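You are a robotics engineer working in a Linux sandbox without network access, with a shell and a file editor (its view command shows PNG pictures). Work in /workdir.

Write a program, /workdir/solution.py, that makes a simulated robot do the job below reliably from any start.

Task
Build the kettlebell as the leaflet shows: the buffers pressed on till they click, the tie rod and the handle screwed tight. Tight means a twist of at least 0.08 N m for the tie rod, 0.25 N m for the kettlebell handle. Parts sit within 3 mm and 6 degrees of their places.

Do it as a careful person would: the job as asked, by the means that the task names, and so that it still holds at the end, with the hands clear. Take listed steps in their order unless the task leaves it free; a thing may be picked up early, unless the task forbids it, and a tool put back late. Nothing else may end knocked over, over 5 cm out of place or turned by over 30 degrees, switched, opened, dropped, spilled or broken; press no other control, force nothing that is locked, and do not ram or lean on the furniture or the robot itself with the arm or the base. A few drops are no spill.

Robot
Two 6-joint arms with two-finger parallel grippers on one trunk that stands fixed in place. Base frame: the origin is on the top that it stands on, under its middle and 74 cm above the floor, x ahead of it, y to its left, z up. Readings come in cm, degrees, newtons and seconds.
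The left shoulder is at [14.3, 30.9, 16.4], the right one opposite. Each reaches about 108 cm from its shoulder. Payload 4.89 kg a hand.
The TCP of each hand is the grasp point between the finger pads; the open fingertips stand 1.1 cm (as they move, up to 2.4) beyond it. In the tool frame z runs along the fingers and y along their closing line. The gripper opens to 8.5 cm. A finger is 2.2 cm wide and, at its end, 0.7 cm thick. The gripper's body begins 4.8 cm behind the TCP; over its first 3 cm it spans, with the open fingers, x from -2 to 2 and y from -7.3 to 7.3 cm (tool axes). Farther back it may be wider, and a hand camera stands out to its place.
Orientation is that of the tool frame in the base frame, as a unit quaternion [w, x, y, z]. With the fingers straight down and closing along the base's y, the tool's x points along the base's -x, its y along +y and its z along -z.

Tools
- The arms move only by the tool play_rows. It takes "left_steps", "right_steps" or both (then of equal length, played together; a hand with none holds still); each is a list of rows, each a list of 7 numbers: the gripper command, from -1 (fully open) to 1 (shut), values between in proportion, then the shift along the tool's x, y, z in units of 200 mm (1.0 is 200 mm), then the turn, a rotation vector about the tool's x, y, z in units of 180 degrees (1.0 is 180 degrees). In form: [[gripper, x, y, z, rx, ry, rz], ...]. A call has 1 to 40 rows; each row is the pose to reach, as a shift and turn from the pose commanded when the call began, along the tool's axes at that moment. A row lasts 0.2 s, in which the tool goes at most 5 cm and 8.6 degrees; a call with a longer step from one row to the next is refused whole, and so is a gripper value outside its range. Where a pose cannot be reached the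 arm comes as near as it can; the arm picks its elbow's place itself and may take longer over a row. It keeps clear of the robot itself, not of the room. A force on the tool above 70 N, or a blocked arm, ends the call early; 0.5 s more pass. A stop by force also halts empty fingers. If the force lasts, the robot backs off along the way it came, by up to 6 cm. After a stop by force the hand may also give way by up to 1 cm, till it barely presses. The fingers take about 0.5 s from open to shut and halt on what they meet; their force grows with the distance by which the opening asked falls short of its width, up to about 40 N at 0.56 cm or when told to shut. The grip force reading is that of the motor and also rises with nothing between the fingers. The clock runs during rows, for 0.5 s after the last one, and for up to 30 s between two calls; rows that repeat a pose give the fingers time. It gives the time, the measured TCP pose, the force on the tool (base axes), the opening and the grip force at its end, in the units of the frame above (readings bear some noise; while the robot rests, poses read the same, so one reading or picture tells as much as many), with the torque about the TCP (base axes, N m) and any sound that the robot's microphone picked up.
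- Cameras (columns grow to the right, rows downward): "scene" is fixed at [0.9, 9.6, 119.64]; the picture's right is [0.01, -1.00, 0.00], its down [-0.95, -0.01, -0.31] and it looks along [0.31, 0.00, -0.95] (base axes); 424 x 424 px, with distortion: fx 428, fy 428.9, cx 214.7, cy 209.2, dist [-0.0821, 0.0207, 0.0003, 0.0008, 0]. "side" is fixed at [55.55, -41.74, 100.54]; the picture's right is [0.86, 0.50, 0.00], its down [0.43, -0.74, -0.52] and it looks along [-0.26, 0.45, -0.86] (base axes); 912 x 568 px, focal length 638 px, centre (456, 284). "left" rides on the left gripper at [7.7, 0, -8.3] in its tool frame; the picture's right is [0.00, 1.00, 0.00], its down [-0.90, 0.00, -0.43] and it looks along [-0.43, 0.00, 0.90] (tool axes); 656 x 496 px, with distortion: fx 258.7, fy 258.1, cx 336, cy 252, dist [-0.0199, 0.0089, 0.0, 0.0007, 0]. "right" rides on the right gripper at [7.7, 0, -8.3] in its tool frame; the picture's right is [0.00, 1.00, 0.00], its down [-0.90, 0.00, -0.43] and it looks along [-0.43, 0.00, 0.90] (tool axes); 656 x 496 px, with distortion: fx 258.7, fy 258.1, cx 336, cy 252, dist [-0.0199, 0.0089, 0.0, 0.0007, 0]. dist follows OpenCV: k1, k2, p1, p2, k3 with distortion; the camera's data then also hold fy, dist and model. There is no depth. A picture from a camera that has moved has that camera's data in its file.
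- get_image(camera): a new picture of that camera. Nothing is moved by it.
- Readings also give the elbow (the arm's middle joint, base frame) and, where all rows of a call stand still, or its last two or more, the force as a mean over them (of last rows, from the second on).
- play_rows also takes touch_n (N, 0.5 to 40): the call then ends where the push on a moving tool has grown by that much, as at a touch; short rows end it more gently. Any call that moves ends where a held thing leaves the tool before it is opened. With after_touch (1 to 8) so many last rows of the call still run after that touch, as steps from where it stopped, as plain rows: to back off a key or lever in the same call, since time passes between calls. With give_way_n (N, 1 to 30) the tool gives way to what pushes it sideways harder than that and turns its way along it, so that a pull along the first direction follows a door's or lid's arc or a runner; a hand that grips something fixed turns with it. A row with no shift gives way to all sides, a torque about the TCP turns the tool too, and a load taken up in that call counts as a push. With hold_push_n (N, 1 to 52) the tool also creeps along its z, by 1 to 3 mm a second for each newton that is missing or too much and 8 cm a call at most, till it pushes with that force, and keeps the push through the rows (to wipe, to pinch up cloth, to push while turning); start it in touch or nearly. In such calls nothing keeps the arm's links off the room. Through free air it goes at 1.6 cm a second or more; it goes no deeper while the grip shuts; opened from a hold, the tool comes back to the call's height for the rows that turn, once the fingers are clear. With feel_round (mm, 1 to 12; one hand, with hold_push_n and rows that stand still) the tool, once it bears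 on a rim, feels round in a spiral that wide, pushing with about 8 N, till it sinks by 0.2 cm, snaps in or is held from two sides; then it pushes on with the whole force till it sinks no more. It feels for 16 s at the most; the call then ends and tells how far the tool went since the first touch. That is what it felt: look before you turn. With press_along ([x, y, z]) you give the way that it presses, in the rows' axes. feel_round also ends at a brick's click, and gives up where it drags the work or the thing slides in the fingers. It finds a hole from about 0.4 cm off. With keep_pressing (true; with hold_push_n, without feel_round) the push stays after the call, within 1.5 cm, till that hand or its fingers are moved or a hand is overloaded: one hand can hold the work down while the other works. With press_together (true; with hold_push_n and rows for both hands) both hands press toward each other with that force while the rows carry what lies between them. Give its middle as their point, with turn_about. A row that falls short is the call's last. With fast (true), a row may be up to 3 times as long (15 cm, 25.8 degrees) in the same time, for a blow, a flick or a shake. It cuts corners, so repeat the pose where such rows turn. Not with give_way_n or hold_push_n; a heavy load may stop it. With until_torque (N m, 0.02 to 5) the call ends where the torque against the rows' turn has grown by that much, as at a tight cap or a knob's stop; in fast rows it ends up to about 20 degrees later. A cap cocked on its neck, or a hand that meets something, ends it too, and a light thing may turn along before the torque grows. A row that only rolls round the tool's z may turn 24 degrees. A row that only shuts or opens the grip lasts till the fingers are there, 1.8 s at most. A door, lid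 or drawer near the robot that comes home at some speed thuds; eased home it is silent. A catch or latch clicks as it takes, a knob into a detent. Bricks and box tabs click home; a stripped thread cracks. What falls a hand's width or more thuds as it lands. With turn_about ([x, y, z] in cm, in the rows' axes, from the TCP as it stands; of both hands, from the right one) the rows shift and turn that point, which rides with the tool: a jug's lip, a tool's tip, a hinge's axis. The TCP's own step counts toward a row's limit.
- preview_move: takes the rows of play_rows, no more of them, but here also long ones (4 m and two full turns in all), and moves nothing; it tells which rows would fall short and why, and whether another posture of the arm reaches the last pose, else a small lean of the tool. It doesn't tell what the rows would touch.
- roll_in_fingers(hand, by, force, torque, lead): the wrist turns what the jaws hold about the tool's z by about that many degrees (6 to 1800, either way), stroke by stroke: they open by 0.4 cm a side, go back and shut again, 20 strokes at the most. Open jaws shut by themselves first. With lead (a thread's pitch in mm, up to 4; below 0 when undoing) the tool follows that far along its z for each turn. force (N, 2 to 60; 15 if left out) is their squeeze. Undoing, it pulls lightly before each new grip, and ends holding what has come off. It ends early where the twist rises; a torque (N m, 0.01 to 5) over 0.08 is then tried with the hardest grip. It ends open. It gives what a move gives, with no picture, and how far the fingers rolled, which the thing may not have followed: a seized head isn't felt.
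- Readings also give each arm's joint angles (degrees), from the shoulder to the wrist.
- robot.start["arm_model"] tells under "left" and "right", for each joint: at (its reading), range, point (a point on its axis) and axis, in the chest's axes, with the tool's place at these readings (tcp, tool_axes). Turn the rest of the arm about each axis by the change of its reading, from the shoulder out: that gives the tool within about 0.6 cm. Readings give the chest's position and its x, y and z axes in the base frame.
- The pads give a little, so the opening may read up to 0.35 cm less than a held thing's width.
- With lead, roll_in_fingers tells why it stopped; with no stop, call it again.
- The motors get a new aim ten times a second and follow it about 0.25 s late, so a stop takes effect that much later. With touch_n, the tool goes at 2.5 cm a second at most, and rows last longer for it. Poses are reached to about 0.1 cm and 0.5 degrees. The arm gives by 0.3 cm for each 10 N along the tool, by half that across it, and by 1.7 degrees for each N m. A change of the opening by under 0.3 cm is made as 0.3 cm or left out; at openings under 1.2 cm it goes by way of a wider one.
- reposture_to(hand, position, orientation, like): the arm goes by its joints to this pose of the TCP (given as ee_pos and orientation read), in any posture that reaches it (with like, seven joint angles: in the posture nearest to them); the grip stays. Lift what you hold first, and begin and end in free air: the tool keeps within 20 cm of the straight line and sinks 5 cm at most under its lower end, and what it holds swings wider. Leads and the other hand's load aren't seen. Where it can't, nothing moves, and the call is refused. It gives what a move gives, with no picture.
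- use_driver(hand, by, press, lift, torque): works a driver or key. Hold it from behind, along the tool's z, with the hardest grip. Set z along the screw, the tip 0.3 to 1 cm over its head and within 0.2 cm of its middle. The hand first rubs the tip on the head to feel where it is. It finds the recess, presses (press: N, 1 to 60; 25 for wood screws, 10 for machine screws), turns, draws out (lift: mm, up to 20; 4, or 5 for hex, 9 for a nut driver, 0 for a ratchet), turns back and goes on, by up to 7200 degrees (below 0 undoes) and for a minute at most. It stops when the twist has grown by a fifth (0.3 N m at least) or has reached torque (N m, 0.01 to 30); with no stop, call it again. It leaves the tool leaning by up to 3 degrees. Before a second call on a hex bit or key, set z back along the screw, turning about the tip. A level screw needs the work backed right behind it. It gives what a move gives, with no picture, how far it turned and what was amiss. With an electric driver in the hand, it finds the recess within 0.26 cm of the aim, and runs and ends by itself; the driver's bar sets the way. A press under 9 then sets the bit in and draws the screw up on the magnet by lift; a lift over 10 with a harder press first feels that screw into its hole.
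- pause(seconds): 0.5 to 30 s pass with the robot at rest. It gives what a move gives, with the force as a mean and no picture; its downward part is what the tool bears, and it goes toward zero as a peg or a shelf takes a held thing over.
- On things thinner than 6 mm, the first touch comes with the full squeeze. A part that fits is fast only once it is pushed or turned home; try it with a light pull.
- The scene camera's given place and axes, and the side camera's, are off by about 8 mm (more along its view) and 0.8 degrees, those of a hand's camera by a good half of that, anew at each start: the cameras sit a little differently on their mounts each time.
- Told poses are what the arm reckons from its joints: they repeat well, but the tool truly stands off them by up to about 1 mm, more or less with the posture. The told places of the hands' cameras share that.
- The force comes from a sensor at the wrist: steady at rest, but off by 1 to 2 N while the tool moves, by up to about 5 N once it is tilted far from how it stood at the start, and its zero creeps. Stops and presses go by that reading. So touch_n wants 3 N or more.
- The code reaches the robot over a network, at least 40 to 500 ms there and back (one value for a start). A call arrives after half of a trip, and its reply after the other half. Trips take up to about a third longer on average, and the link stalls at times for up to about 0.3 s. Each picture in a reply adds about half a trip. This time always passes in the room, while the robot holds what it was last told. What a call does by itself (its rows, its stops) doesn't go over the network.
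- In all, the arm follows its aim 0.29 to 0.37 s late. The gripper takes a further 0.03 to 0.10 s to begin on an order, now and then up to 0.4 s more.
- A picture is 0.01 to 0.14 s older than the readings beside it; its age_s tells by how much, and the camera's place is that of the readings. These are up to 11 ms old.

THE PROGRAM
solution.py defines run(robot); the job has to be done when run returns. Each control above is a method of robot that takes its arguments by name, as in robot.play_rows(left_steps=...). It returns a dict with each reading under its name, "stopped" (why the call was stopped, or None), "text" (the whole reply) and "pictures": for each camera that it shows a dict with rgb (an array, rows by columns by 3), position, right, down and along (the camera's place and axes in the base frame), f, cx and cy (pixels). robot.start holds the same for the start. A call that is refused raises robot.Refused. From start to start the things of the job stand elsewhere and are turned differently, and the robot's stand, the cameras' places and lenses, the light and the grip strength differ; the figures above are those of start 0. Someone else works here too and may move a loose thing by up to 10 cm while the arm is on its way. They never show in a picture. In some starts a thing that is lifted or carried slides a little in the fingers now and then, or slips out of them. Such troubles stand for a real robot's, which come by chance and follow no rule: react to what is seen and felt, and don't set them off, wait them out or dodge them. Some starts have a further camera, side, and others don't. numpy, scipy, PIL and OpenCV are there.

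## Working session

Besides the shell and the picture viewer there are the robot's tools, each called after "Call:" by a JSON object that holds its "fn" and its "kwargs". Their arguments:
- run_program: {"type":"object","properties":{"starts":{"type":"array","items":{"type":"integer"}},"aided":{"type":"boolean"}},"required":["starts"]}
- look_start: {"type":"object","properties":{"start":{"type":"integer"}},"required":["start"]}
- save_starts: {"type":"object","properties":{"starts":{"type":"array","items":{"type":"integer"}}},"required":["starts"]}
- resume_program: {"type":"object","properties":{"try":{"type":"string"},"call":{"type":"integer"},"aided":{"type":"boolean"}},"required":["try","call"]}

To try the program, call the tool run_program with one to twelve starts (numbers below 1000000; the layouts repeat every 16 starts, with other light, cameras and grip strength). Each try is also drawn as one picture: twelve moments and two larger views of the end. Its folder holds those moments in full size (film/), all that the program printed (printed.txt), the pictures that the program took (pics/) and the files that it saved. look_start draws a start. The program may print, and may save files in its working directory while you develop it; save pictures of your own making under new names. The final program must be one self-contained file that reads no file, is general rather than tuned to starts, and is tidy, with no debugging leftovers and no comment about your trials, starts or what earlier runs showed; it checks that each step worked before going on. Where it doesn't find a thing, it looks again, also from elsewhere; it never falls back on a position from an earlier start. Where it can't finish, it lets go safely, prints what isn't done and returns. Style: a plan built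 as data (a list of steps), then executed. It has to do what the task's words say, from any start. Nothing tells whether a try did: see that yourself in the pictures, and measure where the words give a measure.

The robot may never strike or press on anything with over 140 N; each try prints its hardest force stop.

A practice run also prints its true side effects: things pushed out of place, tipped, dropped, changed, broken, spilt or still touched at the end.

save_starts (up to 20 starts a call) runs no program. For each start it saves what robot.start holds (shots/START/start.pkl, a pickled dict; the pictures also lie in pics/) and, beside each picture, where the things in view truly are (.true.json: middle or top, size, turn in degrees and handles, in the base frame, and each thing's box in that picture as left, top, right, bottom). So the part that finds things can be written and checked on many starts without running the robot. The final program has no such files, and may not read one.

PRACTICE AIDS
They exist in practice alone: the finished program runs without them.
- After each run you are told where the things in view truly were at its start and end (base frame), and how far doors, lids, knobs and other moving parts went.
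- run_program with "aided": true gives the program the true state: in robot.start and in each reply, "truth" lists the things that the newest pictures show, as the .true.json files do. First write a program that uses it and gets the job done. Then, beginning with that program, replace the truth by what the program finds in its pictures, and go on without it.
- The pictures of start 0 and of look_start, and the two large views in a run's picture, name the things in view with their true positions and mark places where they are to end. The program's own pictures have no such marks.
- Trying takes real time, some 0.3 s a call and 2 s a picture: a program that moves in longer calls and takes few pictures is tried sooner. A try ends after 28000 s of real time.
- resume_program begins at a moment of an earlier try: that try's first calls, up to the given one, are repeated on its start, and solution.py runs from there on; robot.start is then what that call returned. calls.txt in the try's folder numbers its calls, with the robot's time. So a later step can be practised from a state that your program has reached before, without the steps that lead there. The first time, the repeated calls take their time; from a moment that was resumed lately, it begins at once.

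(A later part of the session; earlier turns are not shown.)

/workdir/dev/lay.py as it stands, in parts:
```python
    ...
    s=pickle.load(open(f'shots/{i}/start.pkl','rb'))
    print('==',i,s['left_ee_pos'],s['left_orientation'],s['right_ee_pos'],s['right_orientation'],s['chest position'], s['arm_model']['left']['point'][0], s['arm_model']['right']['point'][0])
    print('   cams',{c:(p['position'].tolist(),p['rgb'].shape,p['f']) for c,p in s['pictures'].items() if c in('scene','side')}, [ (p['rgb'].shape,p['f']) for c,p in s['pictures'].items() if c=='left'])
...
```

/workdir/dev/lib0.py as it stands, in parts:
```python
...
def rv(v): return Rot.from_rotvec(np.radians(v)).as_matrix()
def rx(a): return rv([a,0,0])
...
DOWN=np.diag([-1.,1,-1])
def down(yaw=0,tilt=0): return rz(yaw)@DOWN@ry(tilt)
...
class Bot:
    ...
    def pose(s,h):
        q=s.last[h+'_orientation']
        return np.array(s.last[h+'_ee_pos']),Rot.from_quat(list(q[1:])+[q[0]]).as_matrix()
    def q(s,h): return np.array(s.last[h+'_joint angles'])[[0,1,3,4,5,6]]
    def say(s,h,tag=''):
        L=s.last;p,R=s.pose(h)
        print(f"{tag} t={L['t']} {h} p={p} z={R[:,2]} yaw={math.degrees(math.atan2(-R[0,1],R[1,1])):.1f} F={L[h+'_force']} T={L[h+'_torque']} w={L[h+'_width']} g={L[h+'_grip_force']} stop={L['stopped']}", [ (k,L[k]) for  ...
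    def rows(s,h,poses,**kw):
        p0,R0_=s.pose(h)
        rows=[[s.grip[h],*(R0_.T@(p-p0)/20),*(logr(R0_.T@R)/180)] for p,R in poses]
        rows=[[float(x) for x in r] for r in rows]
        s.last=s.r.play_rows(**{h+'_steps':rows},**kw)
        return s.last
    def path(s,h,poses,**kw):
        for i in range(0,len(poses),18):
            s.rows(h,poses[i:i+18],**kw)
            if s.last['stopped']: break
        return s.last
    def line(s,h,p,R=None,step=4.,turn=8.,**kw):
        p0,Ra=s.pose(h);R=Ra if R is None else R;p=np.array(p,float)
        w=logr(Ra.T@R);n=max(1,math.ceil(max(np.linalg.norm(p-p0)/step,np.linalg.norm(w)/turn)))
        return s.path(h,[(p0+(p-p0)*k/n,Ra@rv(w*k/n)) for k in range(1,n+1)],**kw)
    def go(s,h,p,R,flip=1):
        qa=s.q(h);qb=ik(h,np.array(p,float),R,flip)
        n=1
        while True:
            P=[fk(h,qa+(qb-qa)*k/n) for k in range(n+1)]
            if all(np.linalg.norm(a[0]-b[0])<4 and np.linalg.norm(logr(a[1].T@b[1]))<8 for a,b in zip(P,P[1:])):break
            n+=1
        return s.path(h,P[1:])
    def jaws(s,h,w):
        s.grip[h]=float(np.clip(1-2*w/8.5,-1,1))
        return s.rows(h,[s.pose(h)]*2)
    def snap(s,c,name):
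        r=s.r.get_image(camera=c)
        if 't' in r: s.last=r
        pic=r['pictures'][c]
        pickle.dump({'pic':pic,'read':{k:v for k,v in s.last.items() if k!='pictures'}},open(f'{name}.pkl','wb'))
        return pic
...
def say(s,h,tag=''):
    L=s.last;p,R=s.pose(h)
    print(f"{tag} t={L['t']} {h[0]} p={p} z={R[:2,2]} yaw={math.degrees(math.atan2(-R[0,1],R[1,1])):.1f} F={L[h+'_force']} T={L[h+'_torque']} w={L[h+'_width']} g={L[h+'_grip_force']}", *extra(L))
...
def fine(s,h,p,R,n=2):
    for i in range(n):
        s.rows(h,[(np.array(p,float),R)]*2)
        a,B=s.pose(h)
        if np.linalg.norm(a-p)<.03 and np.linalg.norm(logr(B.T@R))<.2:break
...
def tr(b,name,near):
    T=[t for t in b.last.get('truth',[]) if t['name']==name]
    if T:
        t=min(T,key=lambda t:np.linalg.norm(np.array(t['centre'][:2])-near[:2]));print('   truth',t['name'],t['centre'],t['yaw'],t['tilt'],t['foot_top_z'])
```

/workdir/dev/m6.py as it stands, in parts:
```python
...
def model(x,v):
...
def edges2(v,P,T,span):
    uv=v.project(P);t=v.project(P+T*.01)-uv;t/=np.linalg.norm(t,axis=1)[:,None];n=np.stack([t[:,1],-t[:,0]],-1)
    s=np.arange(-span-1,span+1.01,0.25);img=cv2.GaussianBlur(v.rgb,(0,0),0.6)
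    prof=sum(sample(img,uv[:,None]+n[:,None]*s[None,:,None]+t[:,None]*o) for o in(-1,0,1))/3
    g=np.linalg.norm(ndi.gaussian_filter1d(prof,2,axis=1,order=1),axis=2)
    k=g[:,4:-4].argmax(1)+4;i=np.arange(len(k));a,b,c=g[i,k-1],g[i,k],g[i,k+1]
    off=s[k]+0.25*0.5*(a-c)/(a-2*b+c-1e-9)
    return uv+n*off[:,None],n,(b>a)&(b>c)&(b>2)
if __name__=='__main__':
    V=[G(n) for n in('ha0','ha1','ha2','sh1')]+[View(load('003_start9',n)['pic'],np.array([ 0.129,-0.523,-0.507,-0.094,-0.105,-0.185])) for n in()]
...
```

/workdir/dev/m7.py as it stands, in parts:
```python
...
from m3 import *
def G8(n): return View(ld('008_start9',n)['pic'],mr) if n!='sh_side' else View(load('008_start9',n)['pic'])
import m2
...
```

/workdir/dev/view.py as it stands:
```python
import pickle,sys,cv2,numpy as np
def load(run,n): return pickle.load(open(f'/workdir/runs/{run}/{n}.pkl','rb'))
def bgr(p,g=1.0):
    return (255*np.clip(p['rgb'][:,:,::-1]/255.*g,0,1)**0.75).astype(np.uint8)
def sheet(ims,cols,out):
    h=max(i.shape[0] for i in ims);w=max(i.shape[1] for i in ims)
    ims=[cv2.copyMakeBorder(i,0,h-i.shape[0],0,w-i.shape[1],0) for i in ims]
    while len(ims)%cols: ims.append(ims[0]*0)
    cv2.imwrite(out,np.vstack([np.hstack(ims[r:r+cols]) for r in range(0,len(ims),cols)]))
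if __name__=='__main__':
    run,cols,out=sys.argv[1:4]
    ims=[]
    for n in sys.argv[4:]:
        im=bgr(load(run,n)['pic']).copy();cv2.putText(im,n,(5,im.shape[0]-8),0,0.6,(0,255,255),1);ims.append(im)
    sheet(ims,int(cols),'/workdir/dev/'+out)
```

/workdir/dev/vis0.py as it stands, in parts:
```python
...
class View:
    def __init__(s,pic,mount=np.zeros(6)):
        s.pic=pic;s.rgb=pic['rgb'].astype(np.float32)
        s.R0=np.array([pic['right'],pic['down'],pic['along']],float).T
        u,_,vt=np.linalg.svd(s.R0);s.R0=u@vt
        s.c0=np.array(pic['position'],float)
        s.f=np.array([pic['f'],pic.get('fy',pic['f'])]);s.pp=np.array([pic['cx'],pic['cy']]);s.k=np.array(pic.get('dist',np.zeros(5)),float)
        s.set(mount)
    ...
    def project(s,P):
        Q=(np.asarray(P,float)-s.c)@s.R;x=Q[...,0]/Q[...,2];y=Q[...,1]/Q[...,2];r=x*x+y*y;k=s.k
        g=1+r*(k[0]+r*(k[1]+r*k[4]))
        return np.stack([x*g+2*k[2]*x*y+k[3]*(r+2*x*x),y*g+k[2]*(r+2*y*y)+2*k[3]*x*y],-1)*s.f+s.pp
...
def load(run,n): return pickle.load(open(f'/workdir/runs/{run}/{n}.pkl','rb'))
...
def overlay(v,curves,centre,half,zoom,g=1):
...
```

View /workdir/dev/a.png

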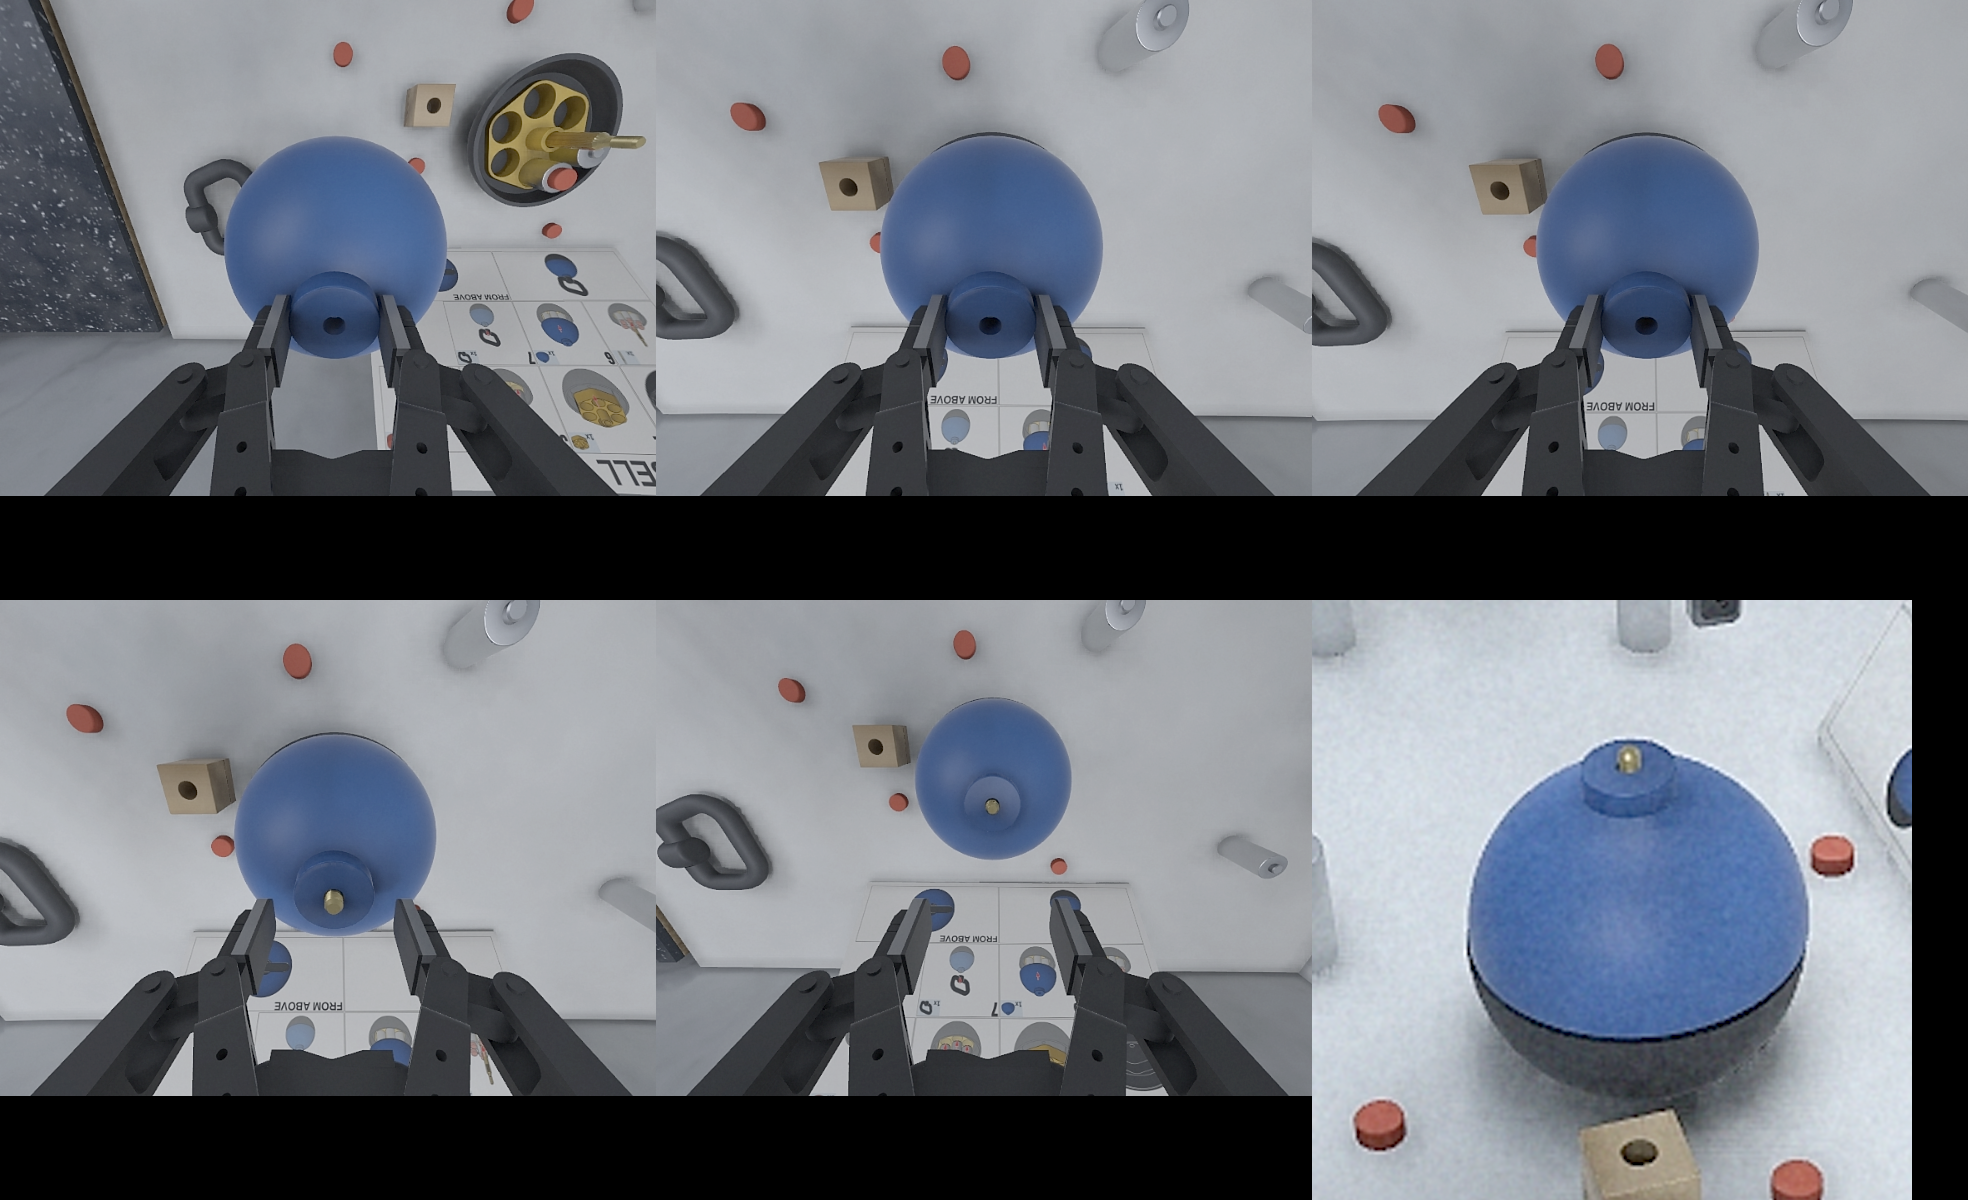

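```bash
cd /workdir; cat > dev/m8.py <<'E'
import sys;sys.path.insert(0,'/workdir/dev')
from m6 import *
def L8(n,run='008_start9'):
    d=load(run,n);pic=d['pic'];Rc=np.array([pic['right'],pic['down'],pic['along']]).T
    a=math.radians(25.47);T=np.array([[0,1,0],[-math.cos(a),0,-math.sin(a)],[-math.sin(a),0,math.cos(a)]]).T
    R=Rc@T.T;p=np.array(d['read']['right_ee_pos']);pic['position']=p+R@[7.68,0,-8.3]
    v=View(pic,mr);v.tool=(p,R);return v
def ring(c,r,ax,n=60):
    ax=np.array(ax,float);ax/=np.linalg.norm(ax);e=np.cross(ax,[0,1,.01]);e/=np.linalg.norm(e);f=np.cross(ax,e);a=np.linspace(0,2*np.pi,n,endpoint=False)[:,None]
    return c+r*(e*np.cos(a)+f*np.sin(a)),-e*np.sin(a)+f*np.cos(a)
def ball(v,c,r):
    d=v.c-c;L=np.linalg.norm(d);return ring(c+d*r*r/L/L,r*math.sqrt(1-r*r/L/L),d,120)
def fit(V,model,x,spans,prior=None):
    x=np.array(x,float);x0=x.copy()
    for span in spans:
        E=[]
        for v in V:
            P,T,ok=model(x,v);uv,n,o=edges2(v,P,T,span);E.append((v,uv,n,ok&o))
        r=least_squares(lambda x:np.concatenate([((v.project(model(x,v)[0])-uv)*n).sum(1)[o] for v,uv,n,o in E]+([(x-x0)*prior] if prior is not None else [])),x,loss='cauchy',f_scale=span/5);x=r.x
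    return x,np.median(abs(r.fun))
if __name__=='__main__':
    def m(x,v):
        P,T=ball(v,x[:3],x[3]);return P,T,(P[:,2]>x[2]+.3)&(P[:,2]<8)
    V=[G(n) for n in('sh0','sh1','rod1','rod2','rod3','ha0')]
    x,e=fit(V,m,[41.39,-25.08,.5,8.2],(5,3,2,1.5));print(x,e)
    ims=[overlay(v,[m(x,v)[0][m(x,v)[2]]],[41.4,-25,3],150,2,1.2) for v in V[:3]]
    def m2(x,v):
        P,T=ring(x[:3],x[3],[0,0,1]);Q,U=ring(x[:3],x[4],[0,0,1]);return np.r_[P,Q],np.r_[T,U],np.ones(120,bool)
    print(fit(V[:4],m2,[41.39,-25.08,9.9,2.15,.54],(3,2,1.5)))
    R0=x[3]
    for n in('sh_grip','sh_held','sh_over','sh_in','sh_rel','sh_top'):
        v=L8(n);p,R=v.tool;z=p[2]-.95 if n not in('sh_rel','sh_top') else 16.25
        xy=p[:2] if n!='sh_top' else [34.06,-.6]
        def m3(x,v):
            P,T=ball(v,x[:3],R0);return P,T,(v.project(P)[:,1]<290)
        a,e=fit([v],m3,[*xy,z-9.9+x[2]],(6,3,2,1.5),[0,0,300])
        b,e2=fit([v],m2,[*xy,z,2.15,.54],(5,3,2,1.5),[0,0,300,300,300])
        print(n,p,'ball',a,round(e,2),'boss',b[:3],round(e2,2),'tilt',np.degrees((b-np.r_[a,0,0])[:2]/9.4))
        if n in('sh_grip','sh_in','sh_top'):ims.append(overlay(v,[m3(a,v)[0],m2(b,v)[0]],a,150,2,1.2))
    sheet(ims,3,'/workdir/dev/a.png')
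E
python3 dev/m8.py
```

```text
[ 41.383 -25.106   0.736   8.138] 0.21006327372282538
(array([ 41.421, -25.074,   9.818,   2.167,   0.542]), np.float64(0.218310555799363))
sh_grip [ 41.33 -25.15  10.87] ball [ 41.4   -25.156   0.755] 0.14 boss [ 41.341 -25.145   9.92 ] 0.23 tilt [-0.355  0.064]
sh_held [ 41.45 -25.    30.98] ball [ 41.577 -25.017  20.866] 0.08 boss [ 41.453 -24.998  30.03 ] 0.31 tilt [-0.757  0.113]
sh_over [34.09 -0.58 20.04] ball [34.243 -0.555  9.926] 0.16 boss [34.113 -0.572 19.09 ] 0.23 tilt [-0.792 -0.107]
sh_in [34.06 -0.58 19.24] ball [34.207 -0.559  9.126] 0.15 boss [34.08  -0.569 18.29 ] 0.18 tilt [-0.771 -0.065]
sh_rel [34.08 -0.56 19.26] ball [34.037 -0.59   7.086] 0.36 boss [33.991 -0.591 16.25 ] 0.19 tilt [-0.277 -0.004]
sh_top [37.11 -0.6  27.05] ball [34.249 -0.562  7.086] 0.12 boss [34.025 -0.596 16.25 ] 0.49 tilt [-1.365 -0.207]
```

View /workdir/dev/a.png

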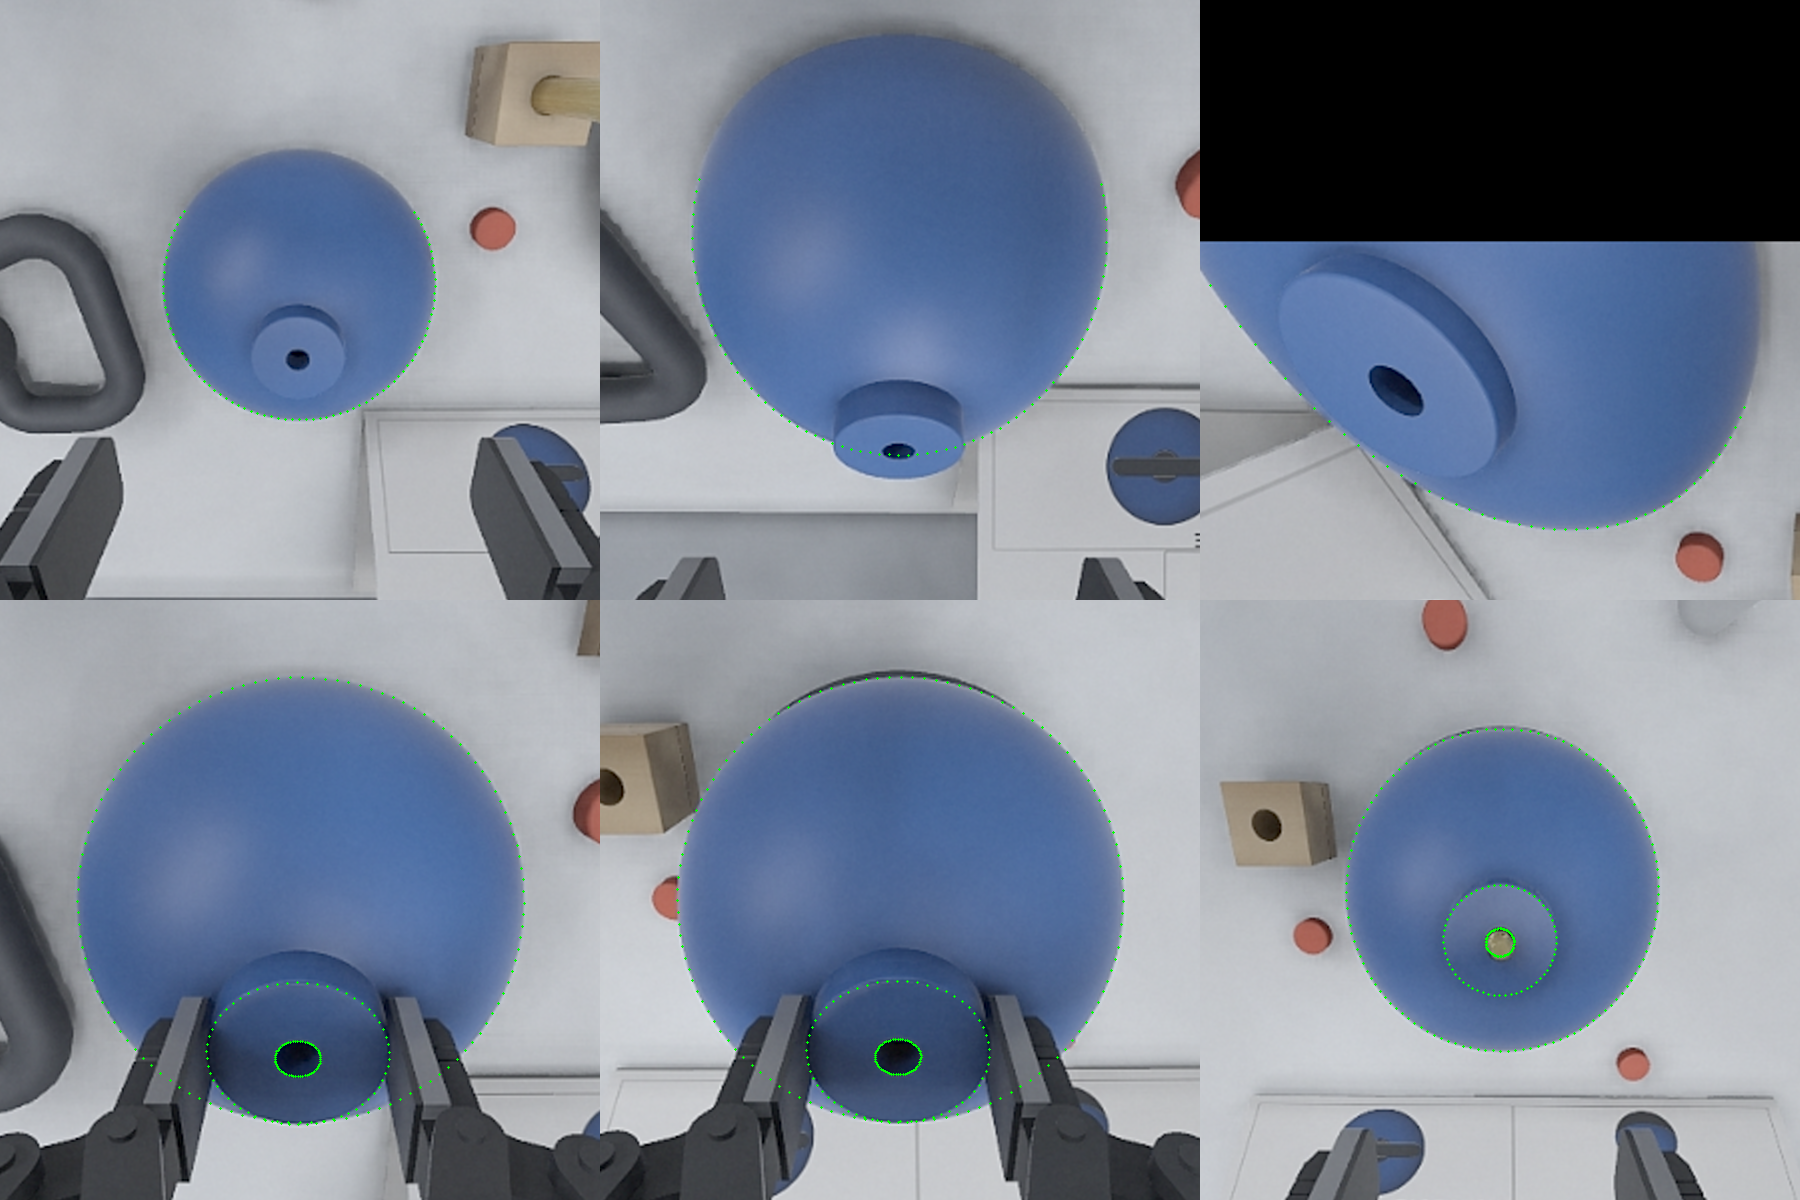

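```bash
cd /workdir; tail -32 runs/008_start9/calls.txt | cut -c1-150
```

```text
134 315.8 s get_image
135 317.1 s pause
136 328.3 s roll_in_fingers
137 328.5 s get_image
138 329.8 s pause
139 331.1 s play_rows
140 332.7 s play_rows
141 335.5 s play_rows
142 337.9 s play_rows
143 339.8 s play_rows
144 340.0 s get_image
145 341.3 s pause
146 343.2 s play_rows
147 343.4 s get_image
148 344.7 s pause
149 346.9 s play_rows
150 348.9 s play_rows
151 349.1 s get_image
152 350.4 s pause
153 351.9 s play_rows
154 352.1 s get_image
155 353.4 s pause
156 354.7 s play_rows
157 354.9 s get_image
158 356.2 s pause
159 357.5 s play_rows
160 357.7 s get_image
161 359.0 s pause
162 359.1 s get_image
163 360.4 s pause
164 363.6 s play_rows
165 364.9 s play_rows
```

```bash
cd /workdir; cat > dev/e7.py <<'E'
def run(robot):
    b=Bot(robot);A=np.array
    h='right';base=A([34.05,-.60,0])
    def look(n,name,near,c=None):
        b.snap(c or h,n);b.last=robot.pause(seconds=.5);tr(b,name,near)
    b.grip[h]=1;b.grip['left']=0.2
    p,R=b.pose(h);boss=A([34.113,-.572,19.09]);ax=boss-A([34.243,-.555,9.926]);ax/=np.linalg.norm(ax)
    C=rv(np.degrees(np.cross(ax,[0,0,1])));off=C@(p-boss);R=C@R
    b.fine(h,base+off+[0,0,19],R,1);b.say(h,'fix')
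    for z in(17.5,16.9,16.3,15.5):
        b.line(h,base+off+[0,0,z],R,step=.3,touch_n=10);b.say(h,'in');look('sh_in%g'%z,'top shell',base)
    b.jaws(h,6);b.say(h,'rel');look('sh_rel','top shell',base)
    b.line(h,base+[3,0,27],down(0));look('sh_top','top shell',base);look('sh_side','top shell',base,'side')
    p=A([44.852,-45.108,2.212]);H=Rot.from_euler('ZXY',[9.71,-6.4,0],degrees=True).as_matrix()
    s,sg=1,1
    t=A([s*1.78,8.07,0]);t/=np.linalg.norm(t);n=A([0,0,1.]);z=-(n+t)/2**.5;y=np.cross(n,t)*sg
    G=np.c_[np.cross(y,z),y,z];g=A([s*5.95,3.5,0])-z*1.4
    b.go(h,[44,-38,26],down(0));b.jaws(h,5);b.say(h,'end')
    # weigh it by the top bar
    top=p+H@[0,8.07,0]
    b.line(h,top+[0,0,8],down(9.71));b.line(h,[*top[:2],2.75],down(9.71),step=1.5);b.say(h,'at');b.jaws(h,0);b.say(h,'grip')
    b.line(h,[*top[:2],14],down(9.71),step=1.5);b.say(h,'lift');b.snap(h,'ha_held');b.snap('side','ha_side');b.last=robot.pause(seconds=2);b.say(h,'lift')
E
cat dev/lib0.py dev/e7.py > solution.py
```

```text
(no output)
```

Call:
{"fn": "resume_program", "kwargs": {"try": "008_start9", "call": 150, "aided": true}}

```text
start 9: the program ran to its end; ended at 384 s after 30 calls; force stops 0; side effects: kb handle is still touched; picture: runs/009_start9/film.png
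truly, at the start (base frame, cm): kettlebell base middle [34.1, -0.5, 3.3], turned -167.0 degrees; weight carrier middle [39.1, 20.4, 2.8], turned -95.0 degrees; steel weight middle [30.2, 32.9, 3.8], turned -140.0 degrees; steel weight middle [40.8, 43.4, 3.8], turned -20.0 degrees; steel weight middle [44.4, 35.1, 3.8], turned 68.0 degrees; steel weight middle [10.0, 16.4, 3.8], turned 54.0 degrees; steel weight middle [25.4, 40.7, 3.8], turned -52.0 degrees; steel weight middle [19.1, 10.7, 3.8], turned 179.0 degrees; top shell middle [41.5, -25.0, 5.0], turned -90.0 degrees; rubber buffer middle [47.8, 9.7, 0.6], turned -66.0 degrees; rubber buffer middle [37.9, -13.5, 0.6], turned -59.0 degrees; rubber buffer middle [14.1, -30.4, 0.6], turned 32.0 degrees; rubber buffer middle [28.9, 15.8, 0.6], turned -42.0 degrees; rubber buffer middle [20.3, -3.7, 0.6], turned 93.0 degrees; rubber buffer middle [24.6, -24.1, 0.6], turned -7.0 degrees; tie rod middle [30.5, -13.5, 8.2], turned -90.0 degrees
truly, at the end (base frame, cm): kettlebell base middle [34.1, -0.5, 3.3], turned -167.0 degrees; weight carrier middle [34.1, -0.5, 5.2], turned -107.0 degrees; steel weight middle [38.1, 0.4, 6.2], turned 143.0 degrees; steel weight middle [35.3, 3.3, 6.2], turned -37.0 degrees; steel weight middle [44.4, 35.1, 3.8], turned 68.0 degrees; steel weight middle [10.0, 16.4, 3.8], turned 54.0 degrees; steel weight middle [25.4, 40.7, 3.8], turned -52.0 degrees; steel weight middle [19.1, 10.7, 3.8], turned 179.0 degrees; top shell middle [34.1, -0.5, 10.9], turned -90.0 degrees; rubber buffer middle [47.8, 9.7, 0.6], turned -66.0 degrees; rubber buffer middle [37.9, -13.5, 0.6], turned -59.0 degrees; rubber buffer middle [14.1, -30.4, 0.6], turned 32.0 degrees; rubber buffer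 middle [38.1, 0.4, 9.9], turned -119.0 degrees; rubber buffer middle [20.3, -3.7, 0.6], turned 93.0 degrees; rubber buffer middle [24.6, -24.1, 0.6], turned -7.0 degrees; tie rod middle [34.1, -0.5, 9.2], turned -89.0 degrees
fix t=350.1 r p=[34.06 -0.62 19.94] z=[-0.008  0.004] yaw=-0.2 F=[0.1, -0.4, -3.6] T=[0.06, 0.01, 0.0] w=4.39 g=40.7
in t=352.1 r p=[33.96 -0.66 18.36] z=[-0.018 -0.004] yaw=0.8 F=[0.6, 0.0, -3.8] T=[0.05, 0.01, 0.01] w=4.39 g=41.0
   truth top shell [34.0, -0.6, 12.1] -89.0 0 [7.1, 17.2]
in t=354.8 r p=[33.96 -0.63 17.78] z=[-0.008  0.004] yaw=0.2 F=[-0.3, -1.0, -3.8] T=[0.16, -0.05, -0.01] w=4.39 g=40.2
   truth top shell [34.1, -0.5, 11.6] -90.0 0 [6.6, 16.6]
in t=357.6 r p=[34.04 -0.64 17.16] z=[-0.018 -0.002] yaw=0.2 F=[0.1, -0.2, -3.5] T=[0.04, -0.02, -0.01] w=4.39 g=41.3
   truth top shell [34.1, -0.5, 11.0] -90.0 0 [5.9, 16.0]
in t=360.5 r p=[34.04 -0.61 17.07] z=[-0.014 -0.   ] yaw=0.3 F=[-0.7, 0.1, -2.0] T=[0.03, -0.13, 0.01] w=4.39 g=40.9 stopped in row 3 (right hand): the force on the tool changed by as much as was asked; the commanded pose now lies on the row's line, as far along as the tool got
   truth top shell [34.1, -0.5, 10.9] -90.0 0 [5.9, 15.8]
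rel t=363.3 r p=[34.03 -0.61 17.07] z=[-0.016 -0.   ] yaw=0.3 F=[-0.2, -0.2, 0.5] T=[0.04, -0.03, 0.0] w=6.05 g=0.0
   truth top shell [34.1, -0.5, 10.9] -90.0 0 [5.9, 15.8]
   truth top shell [34.1, -0.5, 10.9] -90.0 0 [5.9, 15.8]
   truth top shell [34.1, -0.5, 10.9] -90.0 0 [5.9, 15.8]
end t=373.7 r p=[ 44.14 -37.98  25.96] z=[0.002 0.004] yaw=0.5 F=[0.1, -0.3, 0.1] T=[0.06, 0.01, -0.01] w=5.04 g=0.0
at t=377.3 r p=[ 43.63 -37.22   2.8 ] z=[ 0.006 -0.003] yaw=9.9 F=[-0.3, -0.9, 0.9] T=[0.14, -0.04, 0.01] w=5.04 g=0.0
grip t=378.7 r p=[ 43.61 -37.19   2.81] z=[ 0.006 -0.003] yaw=9.9 F=[0.9, 0.1, 0.6] T=[0.03, 0.04, 0.05] w=2.6 g=40.8
lift t=381.0 r p=[ 43.49 -37.26  14.02] z=[-0.006  0.005] yaw=9.4 F=[0.0, -0.8, -5.2] T=[0.32, 0.03, -0.01] w=2.6 g=40.9
lift t=384.3 r p=[ 43.48 -37.24  13.97] z=[-0.     0.002] yaw=9.4 F=[0.4, -0.5, -5.0] T=[0.27, 0.09, -0.02] w=2.6 g=40.4
```

```bash
cd /workdir; tail -12 runs/009_start9/calls.txt | cut -c1-150; cat > dev/e8.py <<'E'
def run(robot):
    b=Bot(robot);A=np.array
    h='right';o='left';base=A([34.05,-.60,0])
    def look(n,c): b.snap(c,n);b.last=robot.pause(seconds=.5)
    b.grip[h]=-0.18;b.grip['left']=0.2
    p=A([44.852,-45.108,2.212]);H=Rot.from_euler('ZXY',[9.71,-6.4,0],degrees=True).as_matrix()
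    g=A([0,-.2,.85])
    b.line(h,p+H@(g+[0,0,8]),H@DOWN);b.line(h,p+H@g,H@DOWN,step=1.5);b.say(h,'at');b.jaws(h,0);b.say(h,'grip');look('g0',h)
    b.line(h,p+H@g+[0,0,12],H@DOWN,step=2);b.say(h,'lift');look('g1',h)
    H=rx(45);p=A([38,-29,9.])
    b.go(h,p+H@g+[0,0,5],H@DOWN);b.line(h,p+H@g,H@DOWN);b.say(h,'offer');look('g2',h)
    top=p+H@[0,8.07,0];Rl=rx(-45)@DOWN
    b.jaws(o,5)
    b.go(o,[34,0,38],down(0));b.go(o,top+H@[0,9,0],Rl);b.say(o,'near');look('t0',o)
    b.line(o,top+H@[0,.8,0],Rl,step=1.5);b.say(o,'at');look('t1',o);look('t1s','side')
    b.jaws(o,0);b.say(o,'grip');b.say(h,'giver')
    b.jaws(h,5);b.say(o,'after');b.say(h,'giver');look('g3',h)
    b.line(h,p+H@(g+[0,0,9]),H@DOWN);look('g4',h)
    b.line(o,top+[0,0,8],down(0));b.say(o,'up');look('t2',o);look('g5',h)
    b.line(h,A([42,-40,24.]),rx(50)@DOWN);look('g6',h)
    for i,y in enumerate((-90,-45,45,90)):
        b.line(o,top+[0,0,8],down(y));look(f'i{i}',h)
E
cat dev/lib0.py dev/e8.py > solution.py
```

```text
169 367.5 s pause
170 367.7 s get_image
171 369.0 s pause
172 372.3 s play_rows
173 373.7 s play_rows
174 375.5 s play_rows
175 377.3 s play_rows
176 378.7 s play_rows
177 381.0 s play_rows
178 381.2 s get_image
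179 381.5 s get_image
180 384.3 s pause
```

Call:
{"fn": "resume_program", "kwargs": {"try": "009_start9", "call": 173, "aided": true}}

```text
start 9: the program ran to its end; ended at 433 s after 49 calls; force stops 0; side effects: kb handle is still touched; picture: runs/010_start9/film.png
truly, at the start (base frame, cm): kettlebell base middle [34.1, -0.5, 3.3], turned -167.0 degrees; weight carrier middle [39.1, 20.4, 2.8], turned -95.0 degrees; steel weight middle [30.2, 32.9, 3.8], turned -140.0 degrees; steel weight middle [40.8, 43.4, 3.8], turned -20.0 degrees; steel weight middle [44.4, 35.1, 3.8], turned 68.0 degrees; steel weight middle [10.0, 16.4, 3.8], turned 54.0 degrees; steel weight middle [25.4, 40.7, 3.8], turned -52.0 degrees; steel weight middle [19.1, 10.7, 3.8], turned 179.0 degrees; top shell middle [41.5, -25.0, 5.0], turned -90.0 degrees; rubber buffer middle [47.8, 9.7, 0.6], turned -66.0 degrees; rubber buffer middle [37.9, -13.5, 0.6], turned -59.0 degrees; rubber buffer middle [14.1, -30.4, 0.6], turned 32.0 degrees; rubber buffer middle [28.9, 15.8, 0.6], turned -42.0 degrees; rubber buffer middle [20.3, -3.7, 0.6], turned 93.0 degrees; rubber buffer middle [24.6, -24.1, 0.6], turned -7.0 degrees; tie rod middle [30.5, -13.5, 8.2], turned -90.0 degrees
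truly, at the end (base frame, cm): kettlebell base middle [34.1, -0.5, 3.3], turned -167.0 degrees; steel weight middle [44.4, 35.1, 3.8], turned 68.0 degrees; steel weight middle [10.0, 16.4, 3.8], turned 54.0 degrees; steel weight middle [25.4, 40.7, 3.8], turned -52.0 degrees; steel weight middle [19.1, 10.7, 3.8], turned 179.0 degrees; top shell middle [34.1, -0.5, 10.9], turned -90.0 degrees; rubber buffer middle [47.8, 9.7, 0.6], turned -66.0 degrees; rubber buffer middle [37.9, -13.5, 0.6], turned -59.0 degrees; rubber buffer middle [14.1, -30.4, 0.6], turned 32.0 degrees; rubber buffer middle [20.3, -3.7, 0.6], turned 93.0 degrees; rubber buffer middle [24.6, -24.1, 0.6], turned -7.0 degrees; tie rod middle [34.1, -0.5, 9.2], turned -89.0 degrees; kettlebell handle middle [37.9, -23.0, 17.8], turned -90.0 degrees; leaflet middle [60.6, 0.5, 13.3], turned -90.0 degrees
at t=377.3 r p=[ 44.88 -45.24   3.07] z=[ 0.021 -0.11 ] yaw=9.8 F=[0.0, -0.8, 0.7] T=[0.14, 0.01, 0.01] w=5.04 g=0.0
grip t=379.3 r p=[ 44.88 -45.22   3.08] z=[ 0.021 -0.11 ] yaw=9.8 F=[-0.1, 0.4, 0.5] T=[0.0, -0.03, 0.01] w=3.08 g=40.8
lift t=382.7 r p=[ 44.81 -45.25  15.11] z=[ 0.018 -0.113] yaw=9.9 F=[0.6, -1.0, -6.0] T=[-0.09, 0.04, -0.03] w=3.08 g=40.6
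offer t=387.5 r p=[ 37.95 -29.66   9.48] z=[0.    0.706] yaw=-0.5 F=[-0.4, -0.9, -2.4] T=[-0.4, -0.05, -0.07] w=3.08 g=40.6
near t=396.0 l p=[ 38.08 -16.96  21.17] z=[ 0.002 -0.709] yaw=-0.1 F=[1.1, 0.8, -2.3] T=[-0.35, 0.11, -0.1] w=4.97 g=0.0
at t=399.4 l p=[ 37.97 -22.73  15.2 ] z=[ 0.002 -0.709] yaw=-0.1 F=[0.4, 0.5, -1.4] T=[-0.22, 0.06, -0.05] w=4.97 g=0.1
grip t=403.7 l p=[ 37.98 -22.63  15.15] z=[ 0.001 -0.706] yaw=0.1 F=[0.9, 5.0, -1.3] T=[-0.43, 0.1, -0.12] w=2.55 g=40.6
giver t=403.7 r p=[ 37.97 -29.76   9.59] z=[0.002 0.714] yaw=-0.3 F=[-1.4, -4.6, 0.2] T=[0.28, -0.18, 0.1] w=3.08 g=40.5
after t=405.0 l p=[ 37.95 -22.78  15.16] z=[ 0.001 -0.704] yaw=0.1 F=[0.8, 0.7, -1.0] T=[-0.05, 0.09, -0.1] w=2.55 g=40.5
giver t=405.0 r p=[ 38.01 -29.65   9.48] z=[-0.     0.707] yaw=-0.4 F=[-0.4, -1.2, 2.1] T=[-0.07, -0.04, -0.07] w=4.97 g=0.1
up t=411.2 l p=[ 38.08 -23.2   22.81] z=[-0.002 -0.004] yaw=0.1 F=[1.0, 0.3, -5.9] T=[-0.04, 0.14, -0.01] w=2.55 g=40.6
```

```bash
cd /workdir; python3 dev/view.py 010_start9 4 a.png g1 g2 t0 t1 g3 g4 t2 g5 i0 i1 i2 i3; python3 -c "
import cv2;im=cv2.imread('dev/a.png');cv2.imwrite('dev/a.png',cv2.resize(im,None,fx=.7,fy=.7,interpolation=cv2.INTER_AREA))"
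```

```text
(no output)
```

View /workdir/dev/a.png

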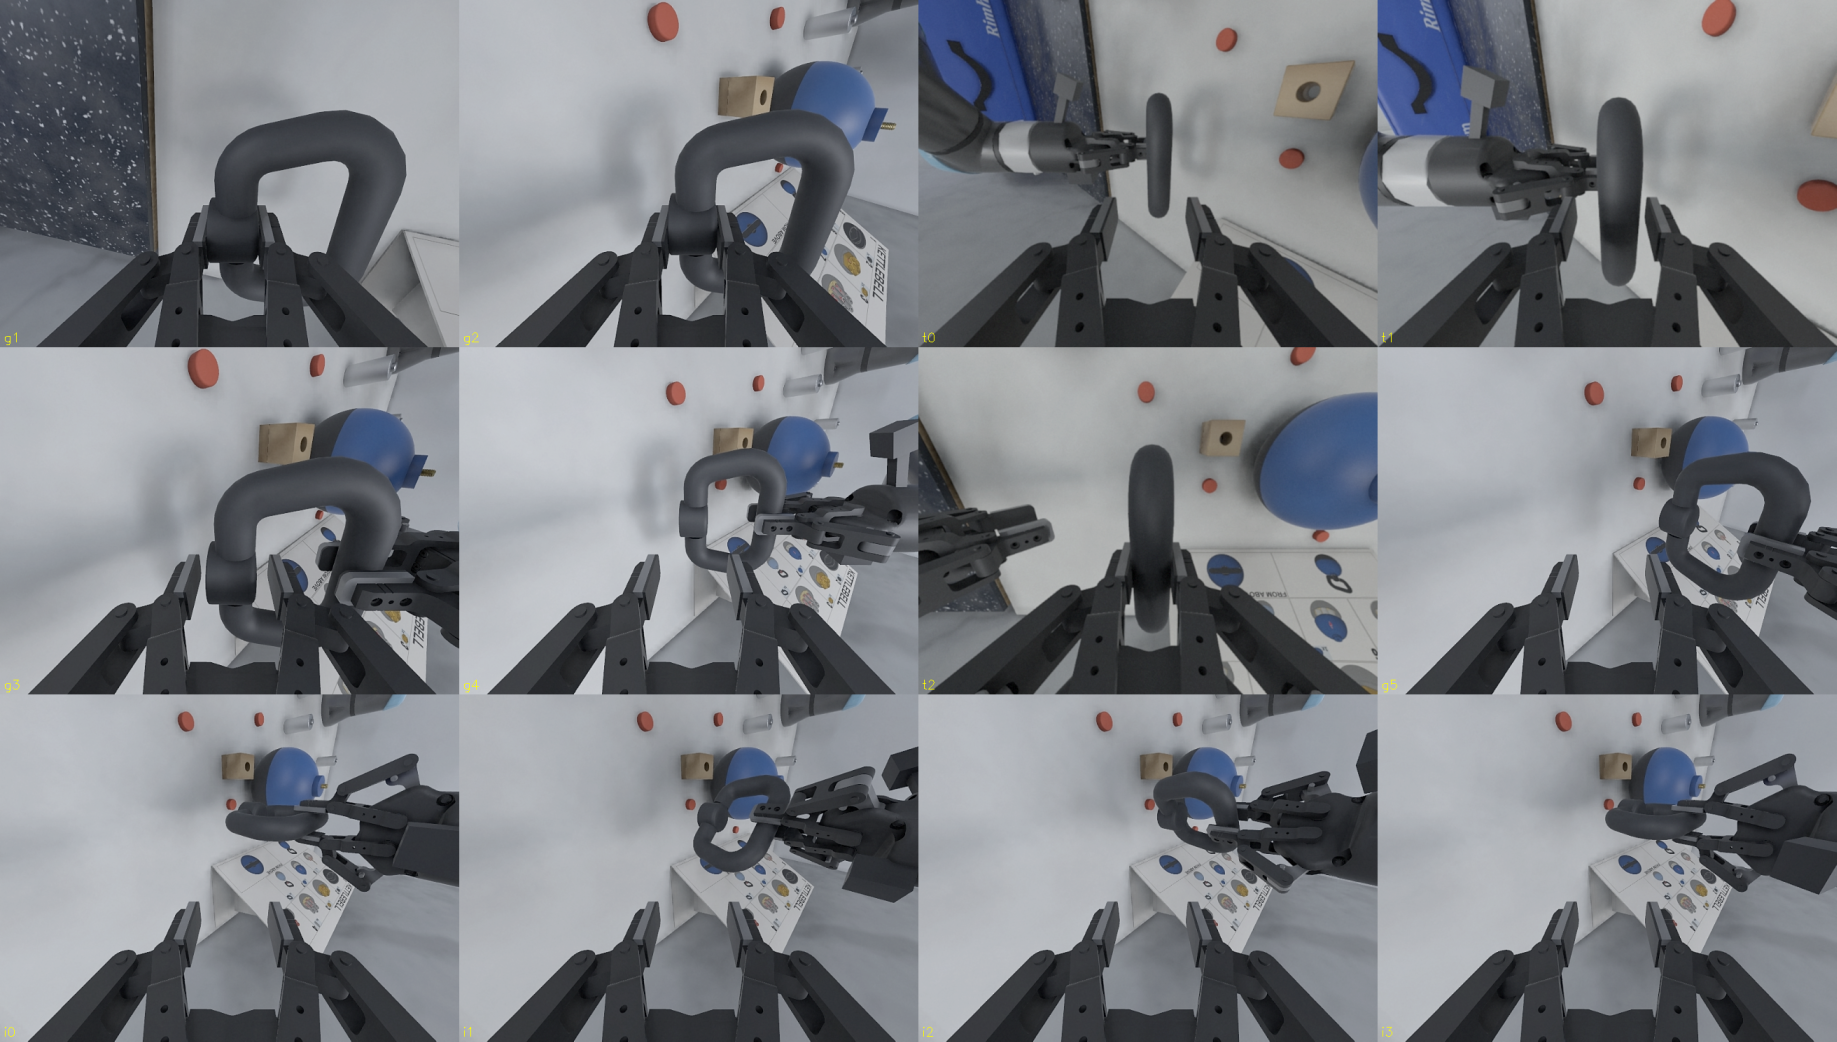

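```bash
cd /workdir; cat > dev/m9.py <<'E'
import sys;sys.path.insert(0,'/workdir/dev')
from m8 import *
import m6
SH=np.array([6.96,5.182,8.068,3.012,2.057,1.277,2.028,-1.682,1.277])
def lv(n):
    v=L8(n,'010_start9');d=load('010_start9',n)['read'];q=d['left_orientation']
    v.other=(np.array(d['left_ee_pos']),Rot.from_quat(list(q[1:])+[q[0]]).as_matrix());return v
H0=np.array([[-1.,0,0],[0,0,1],[0,-1,0]])
H0=np.c_[[1,0,0],[0,0,-1],[0,1,0]].astype(float)
def m(x,v):
    p,R=v.other;H=R@Rot.from_rotvec(np.radians(x[3:6])).as_matrix()@H0
    P,T,ok=m6.model(np.r_[p+R@x[:3]+x[6:9],Rot.from_matrix(H).as_euler('ZXY',degrees=True),SH],v)
    L=(P-p)@R
    return P,T,ok&~((abs(L[:,0])<2)&(L[:,2]<3.5))
for names in(['g4'],['g5'],['g6'],['i1'],['i2'],['g5','g6','i1','i2'],['g6','i0','i1','i2','i3']):
    V=[lv(n) for n in names]
    x,e=fit(V,m,[0,0,8.87,0,0,0,0,0,0],(6,4,3,2,1.5),[0]*6+[300 if len(V)==1 else 1]*3);print(names,x,e)
sheet([overlay(v,[m(x,v)[0][m(x,v)[2]]],v.other[0]-[0,0,5],100,3,1.3) for v in V],3,'/workdir/dev/a.png')
E
python3 dev/m9.py; tail -2 runs/010_start9/calls.txt
```

```text
['g4'] [ 0.002  0.378  8.765 -1.129  0.245 -0.068 -0.     0.    -0.   ] 0.11637458230366488
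['g5'] [ 0.024  0.203  8.91  -1.181  0.3   -0.189  0.     0.     0.   ] 0.12941720353794514
['g6'] [-0.01   0.155  8.886 -0.934  0.382 -0.166  0.     0.    -0.   ] 0.12520651095805935
['i1'] [-0.074  0.004  8.919 -0.764  0.222 -0.034  0.     0.    -0.   ] 0.0890927683172336
['i2'] [-0.084  0.271  8.913 -0.83   0.332  0.046 -0.     0.     0.   ] 0.12097044517638858
['g5', 'g6', 'i1', 'i2'] [-0.162  0.128  8.921 -0.72   0.294 -0.044 -0.159  0.054  0.005] 0.2335479056838828
['g6', 'i0', 'i1', 'i2', 'i3'] [-0.174  0.136  5.824 -0.941  0.308  0.028 -0.16  -0.014 -3.07 ] 0.18396226358981965
221 431.7 s get_image
222 433.0 s pause
```

```bash
cd /workdir; python3 dev/m2.py 2>&1 | grep -E "^(rim |mount)"; cat > dev/e9.py <<'E'
def run(robot):
    b=Bot(robot);A=np.array
    h='left';o='right';base=A([34.10,-.55,0])
    def look(n,c): b.snap(c,n);b.last=robot.pause(seconds=.5);tr(b,'kettlebell handle',base)
    b.grip[o]=-0.18;b.grip[h]=1
    tip=A([-.16,.155,10.58]);Hin=rv([-.8,.3,0])
    def P(z,yaw):
        R=down(yaw)@Hin.T;return base+[0,0,z]-R@tip,R
    b.line(h,b.pose(h)[0]+[0,0,8]);b.line(h,*P(19,90));b.say(h,'over')
    b.line(o,A([42,-17,26.]),rx(50)@DOWN);look('o0',o)
    b.fine(h,*P(17.6,90),1);look('o1',o)
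    b.line(h,*P(15.8,90),step=.25,touch_n=5);b.say(h,'touch');look('o2',o)
    z=(b.pose(h)[0]+b.pose(h)[1]@tip)[2];print(z)
    b.rows(h,[P(z-.0125*k*.667,90-20*k) for k in range(1,10)],hold_push_n=5);b.say(h,'turn');look('o3',o)
    b.jaws(h,5);b.say(h,'open');look('o4',o)
    z=b.pose(h)[0][2]
    for i in range(20):
        b.line(h,base+[0,0,z+4.5],down(-90));b.line(h,base+[0,0,z+4.5],down(90),turn=23);b.line(h,base+[0,0,z],down(90))
        b.jaws(h,0);b.say(h,'grip')
        b.rows(h,[(base+[0,0,z-.075*k/9],down(90-20*k)) for k in range(1,10)],until_torque=.35);b.say(h,'turn');z-=.075
        st=b.last['stopped']
        if st or i%4==0: look(f'p{i}',o)
        if st: break
        b.jaws(h,5)
E
cat dev/lib0.py dev/e9.py > solution.py
```

```text
mount [ 0.129 -0.523 -0.507 -0.094 -0.105 -0.185] med 0.10618385214906652
rim [33.993 -0.535  6.6    8.176]
mount [ 0.137  0.07  -0.294 -0.407  0.195 -0.476] med 0.14002929474885498
rim [34.23  -0.561  6.6    8.171]
mount [ 0.144 -0.533 -0.529 -0.125 -0.179 -0.097] med 0.11354833317981958
rim [34.057 -0.597  6.601  8.175]
mount [ 0.103  0.076 -0.331 -0.405  0.379 -0.742] med 0.1517123077837328
rim [34.127 -0.559  6.6    8.182]
```

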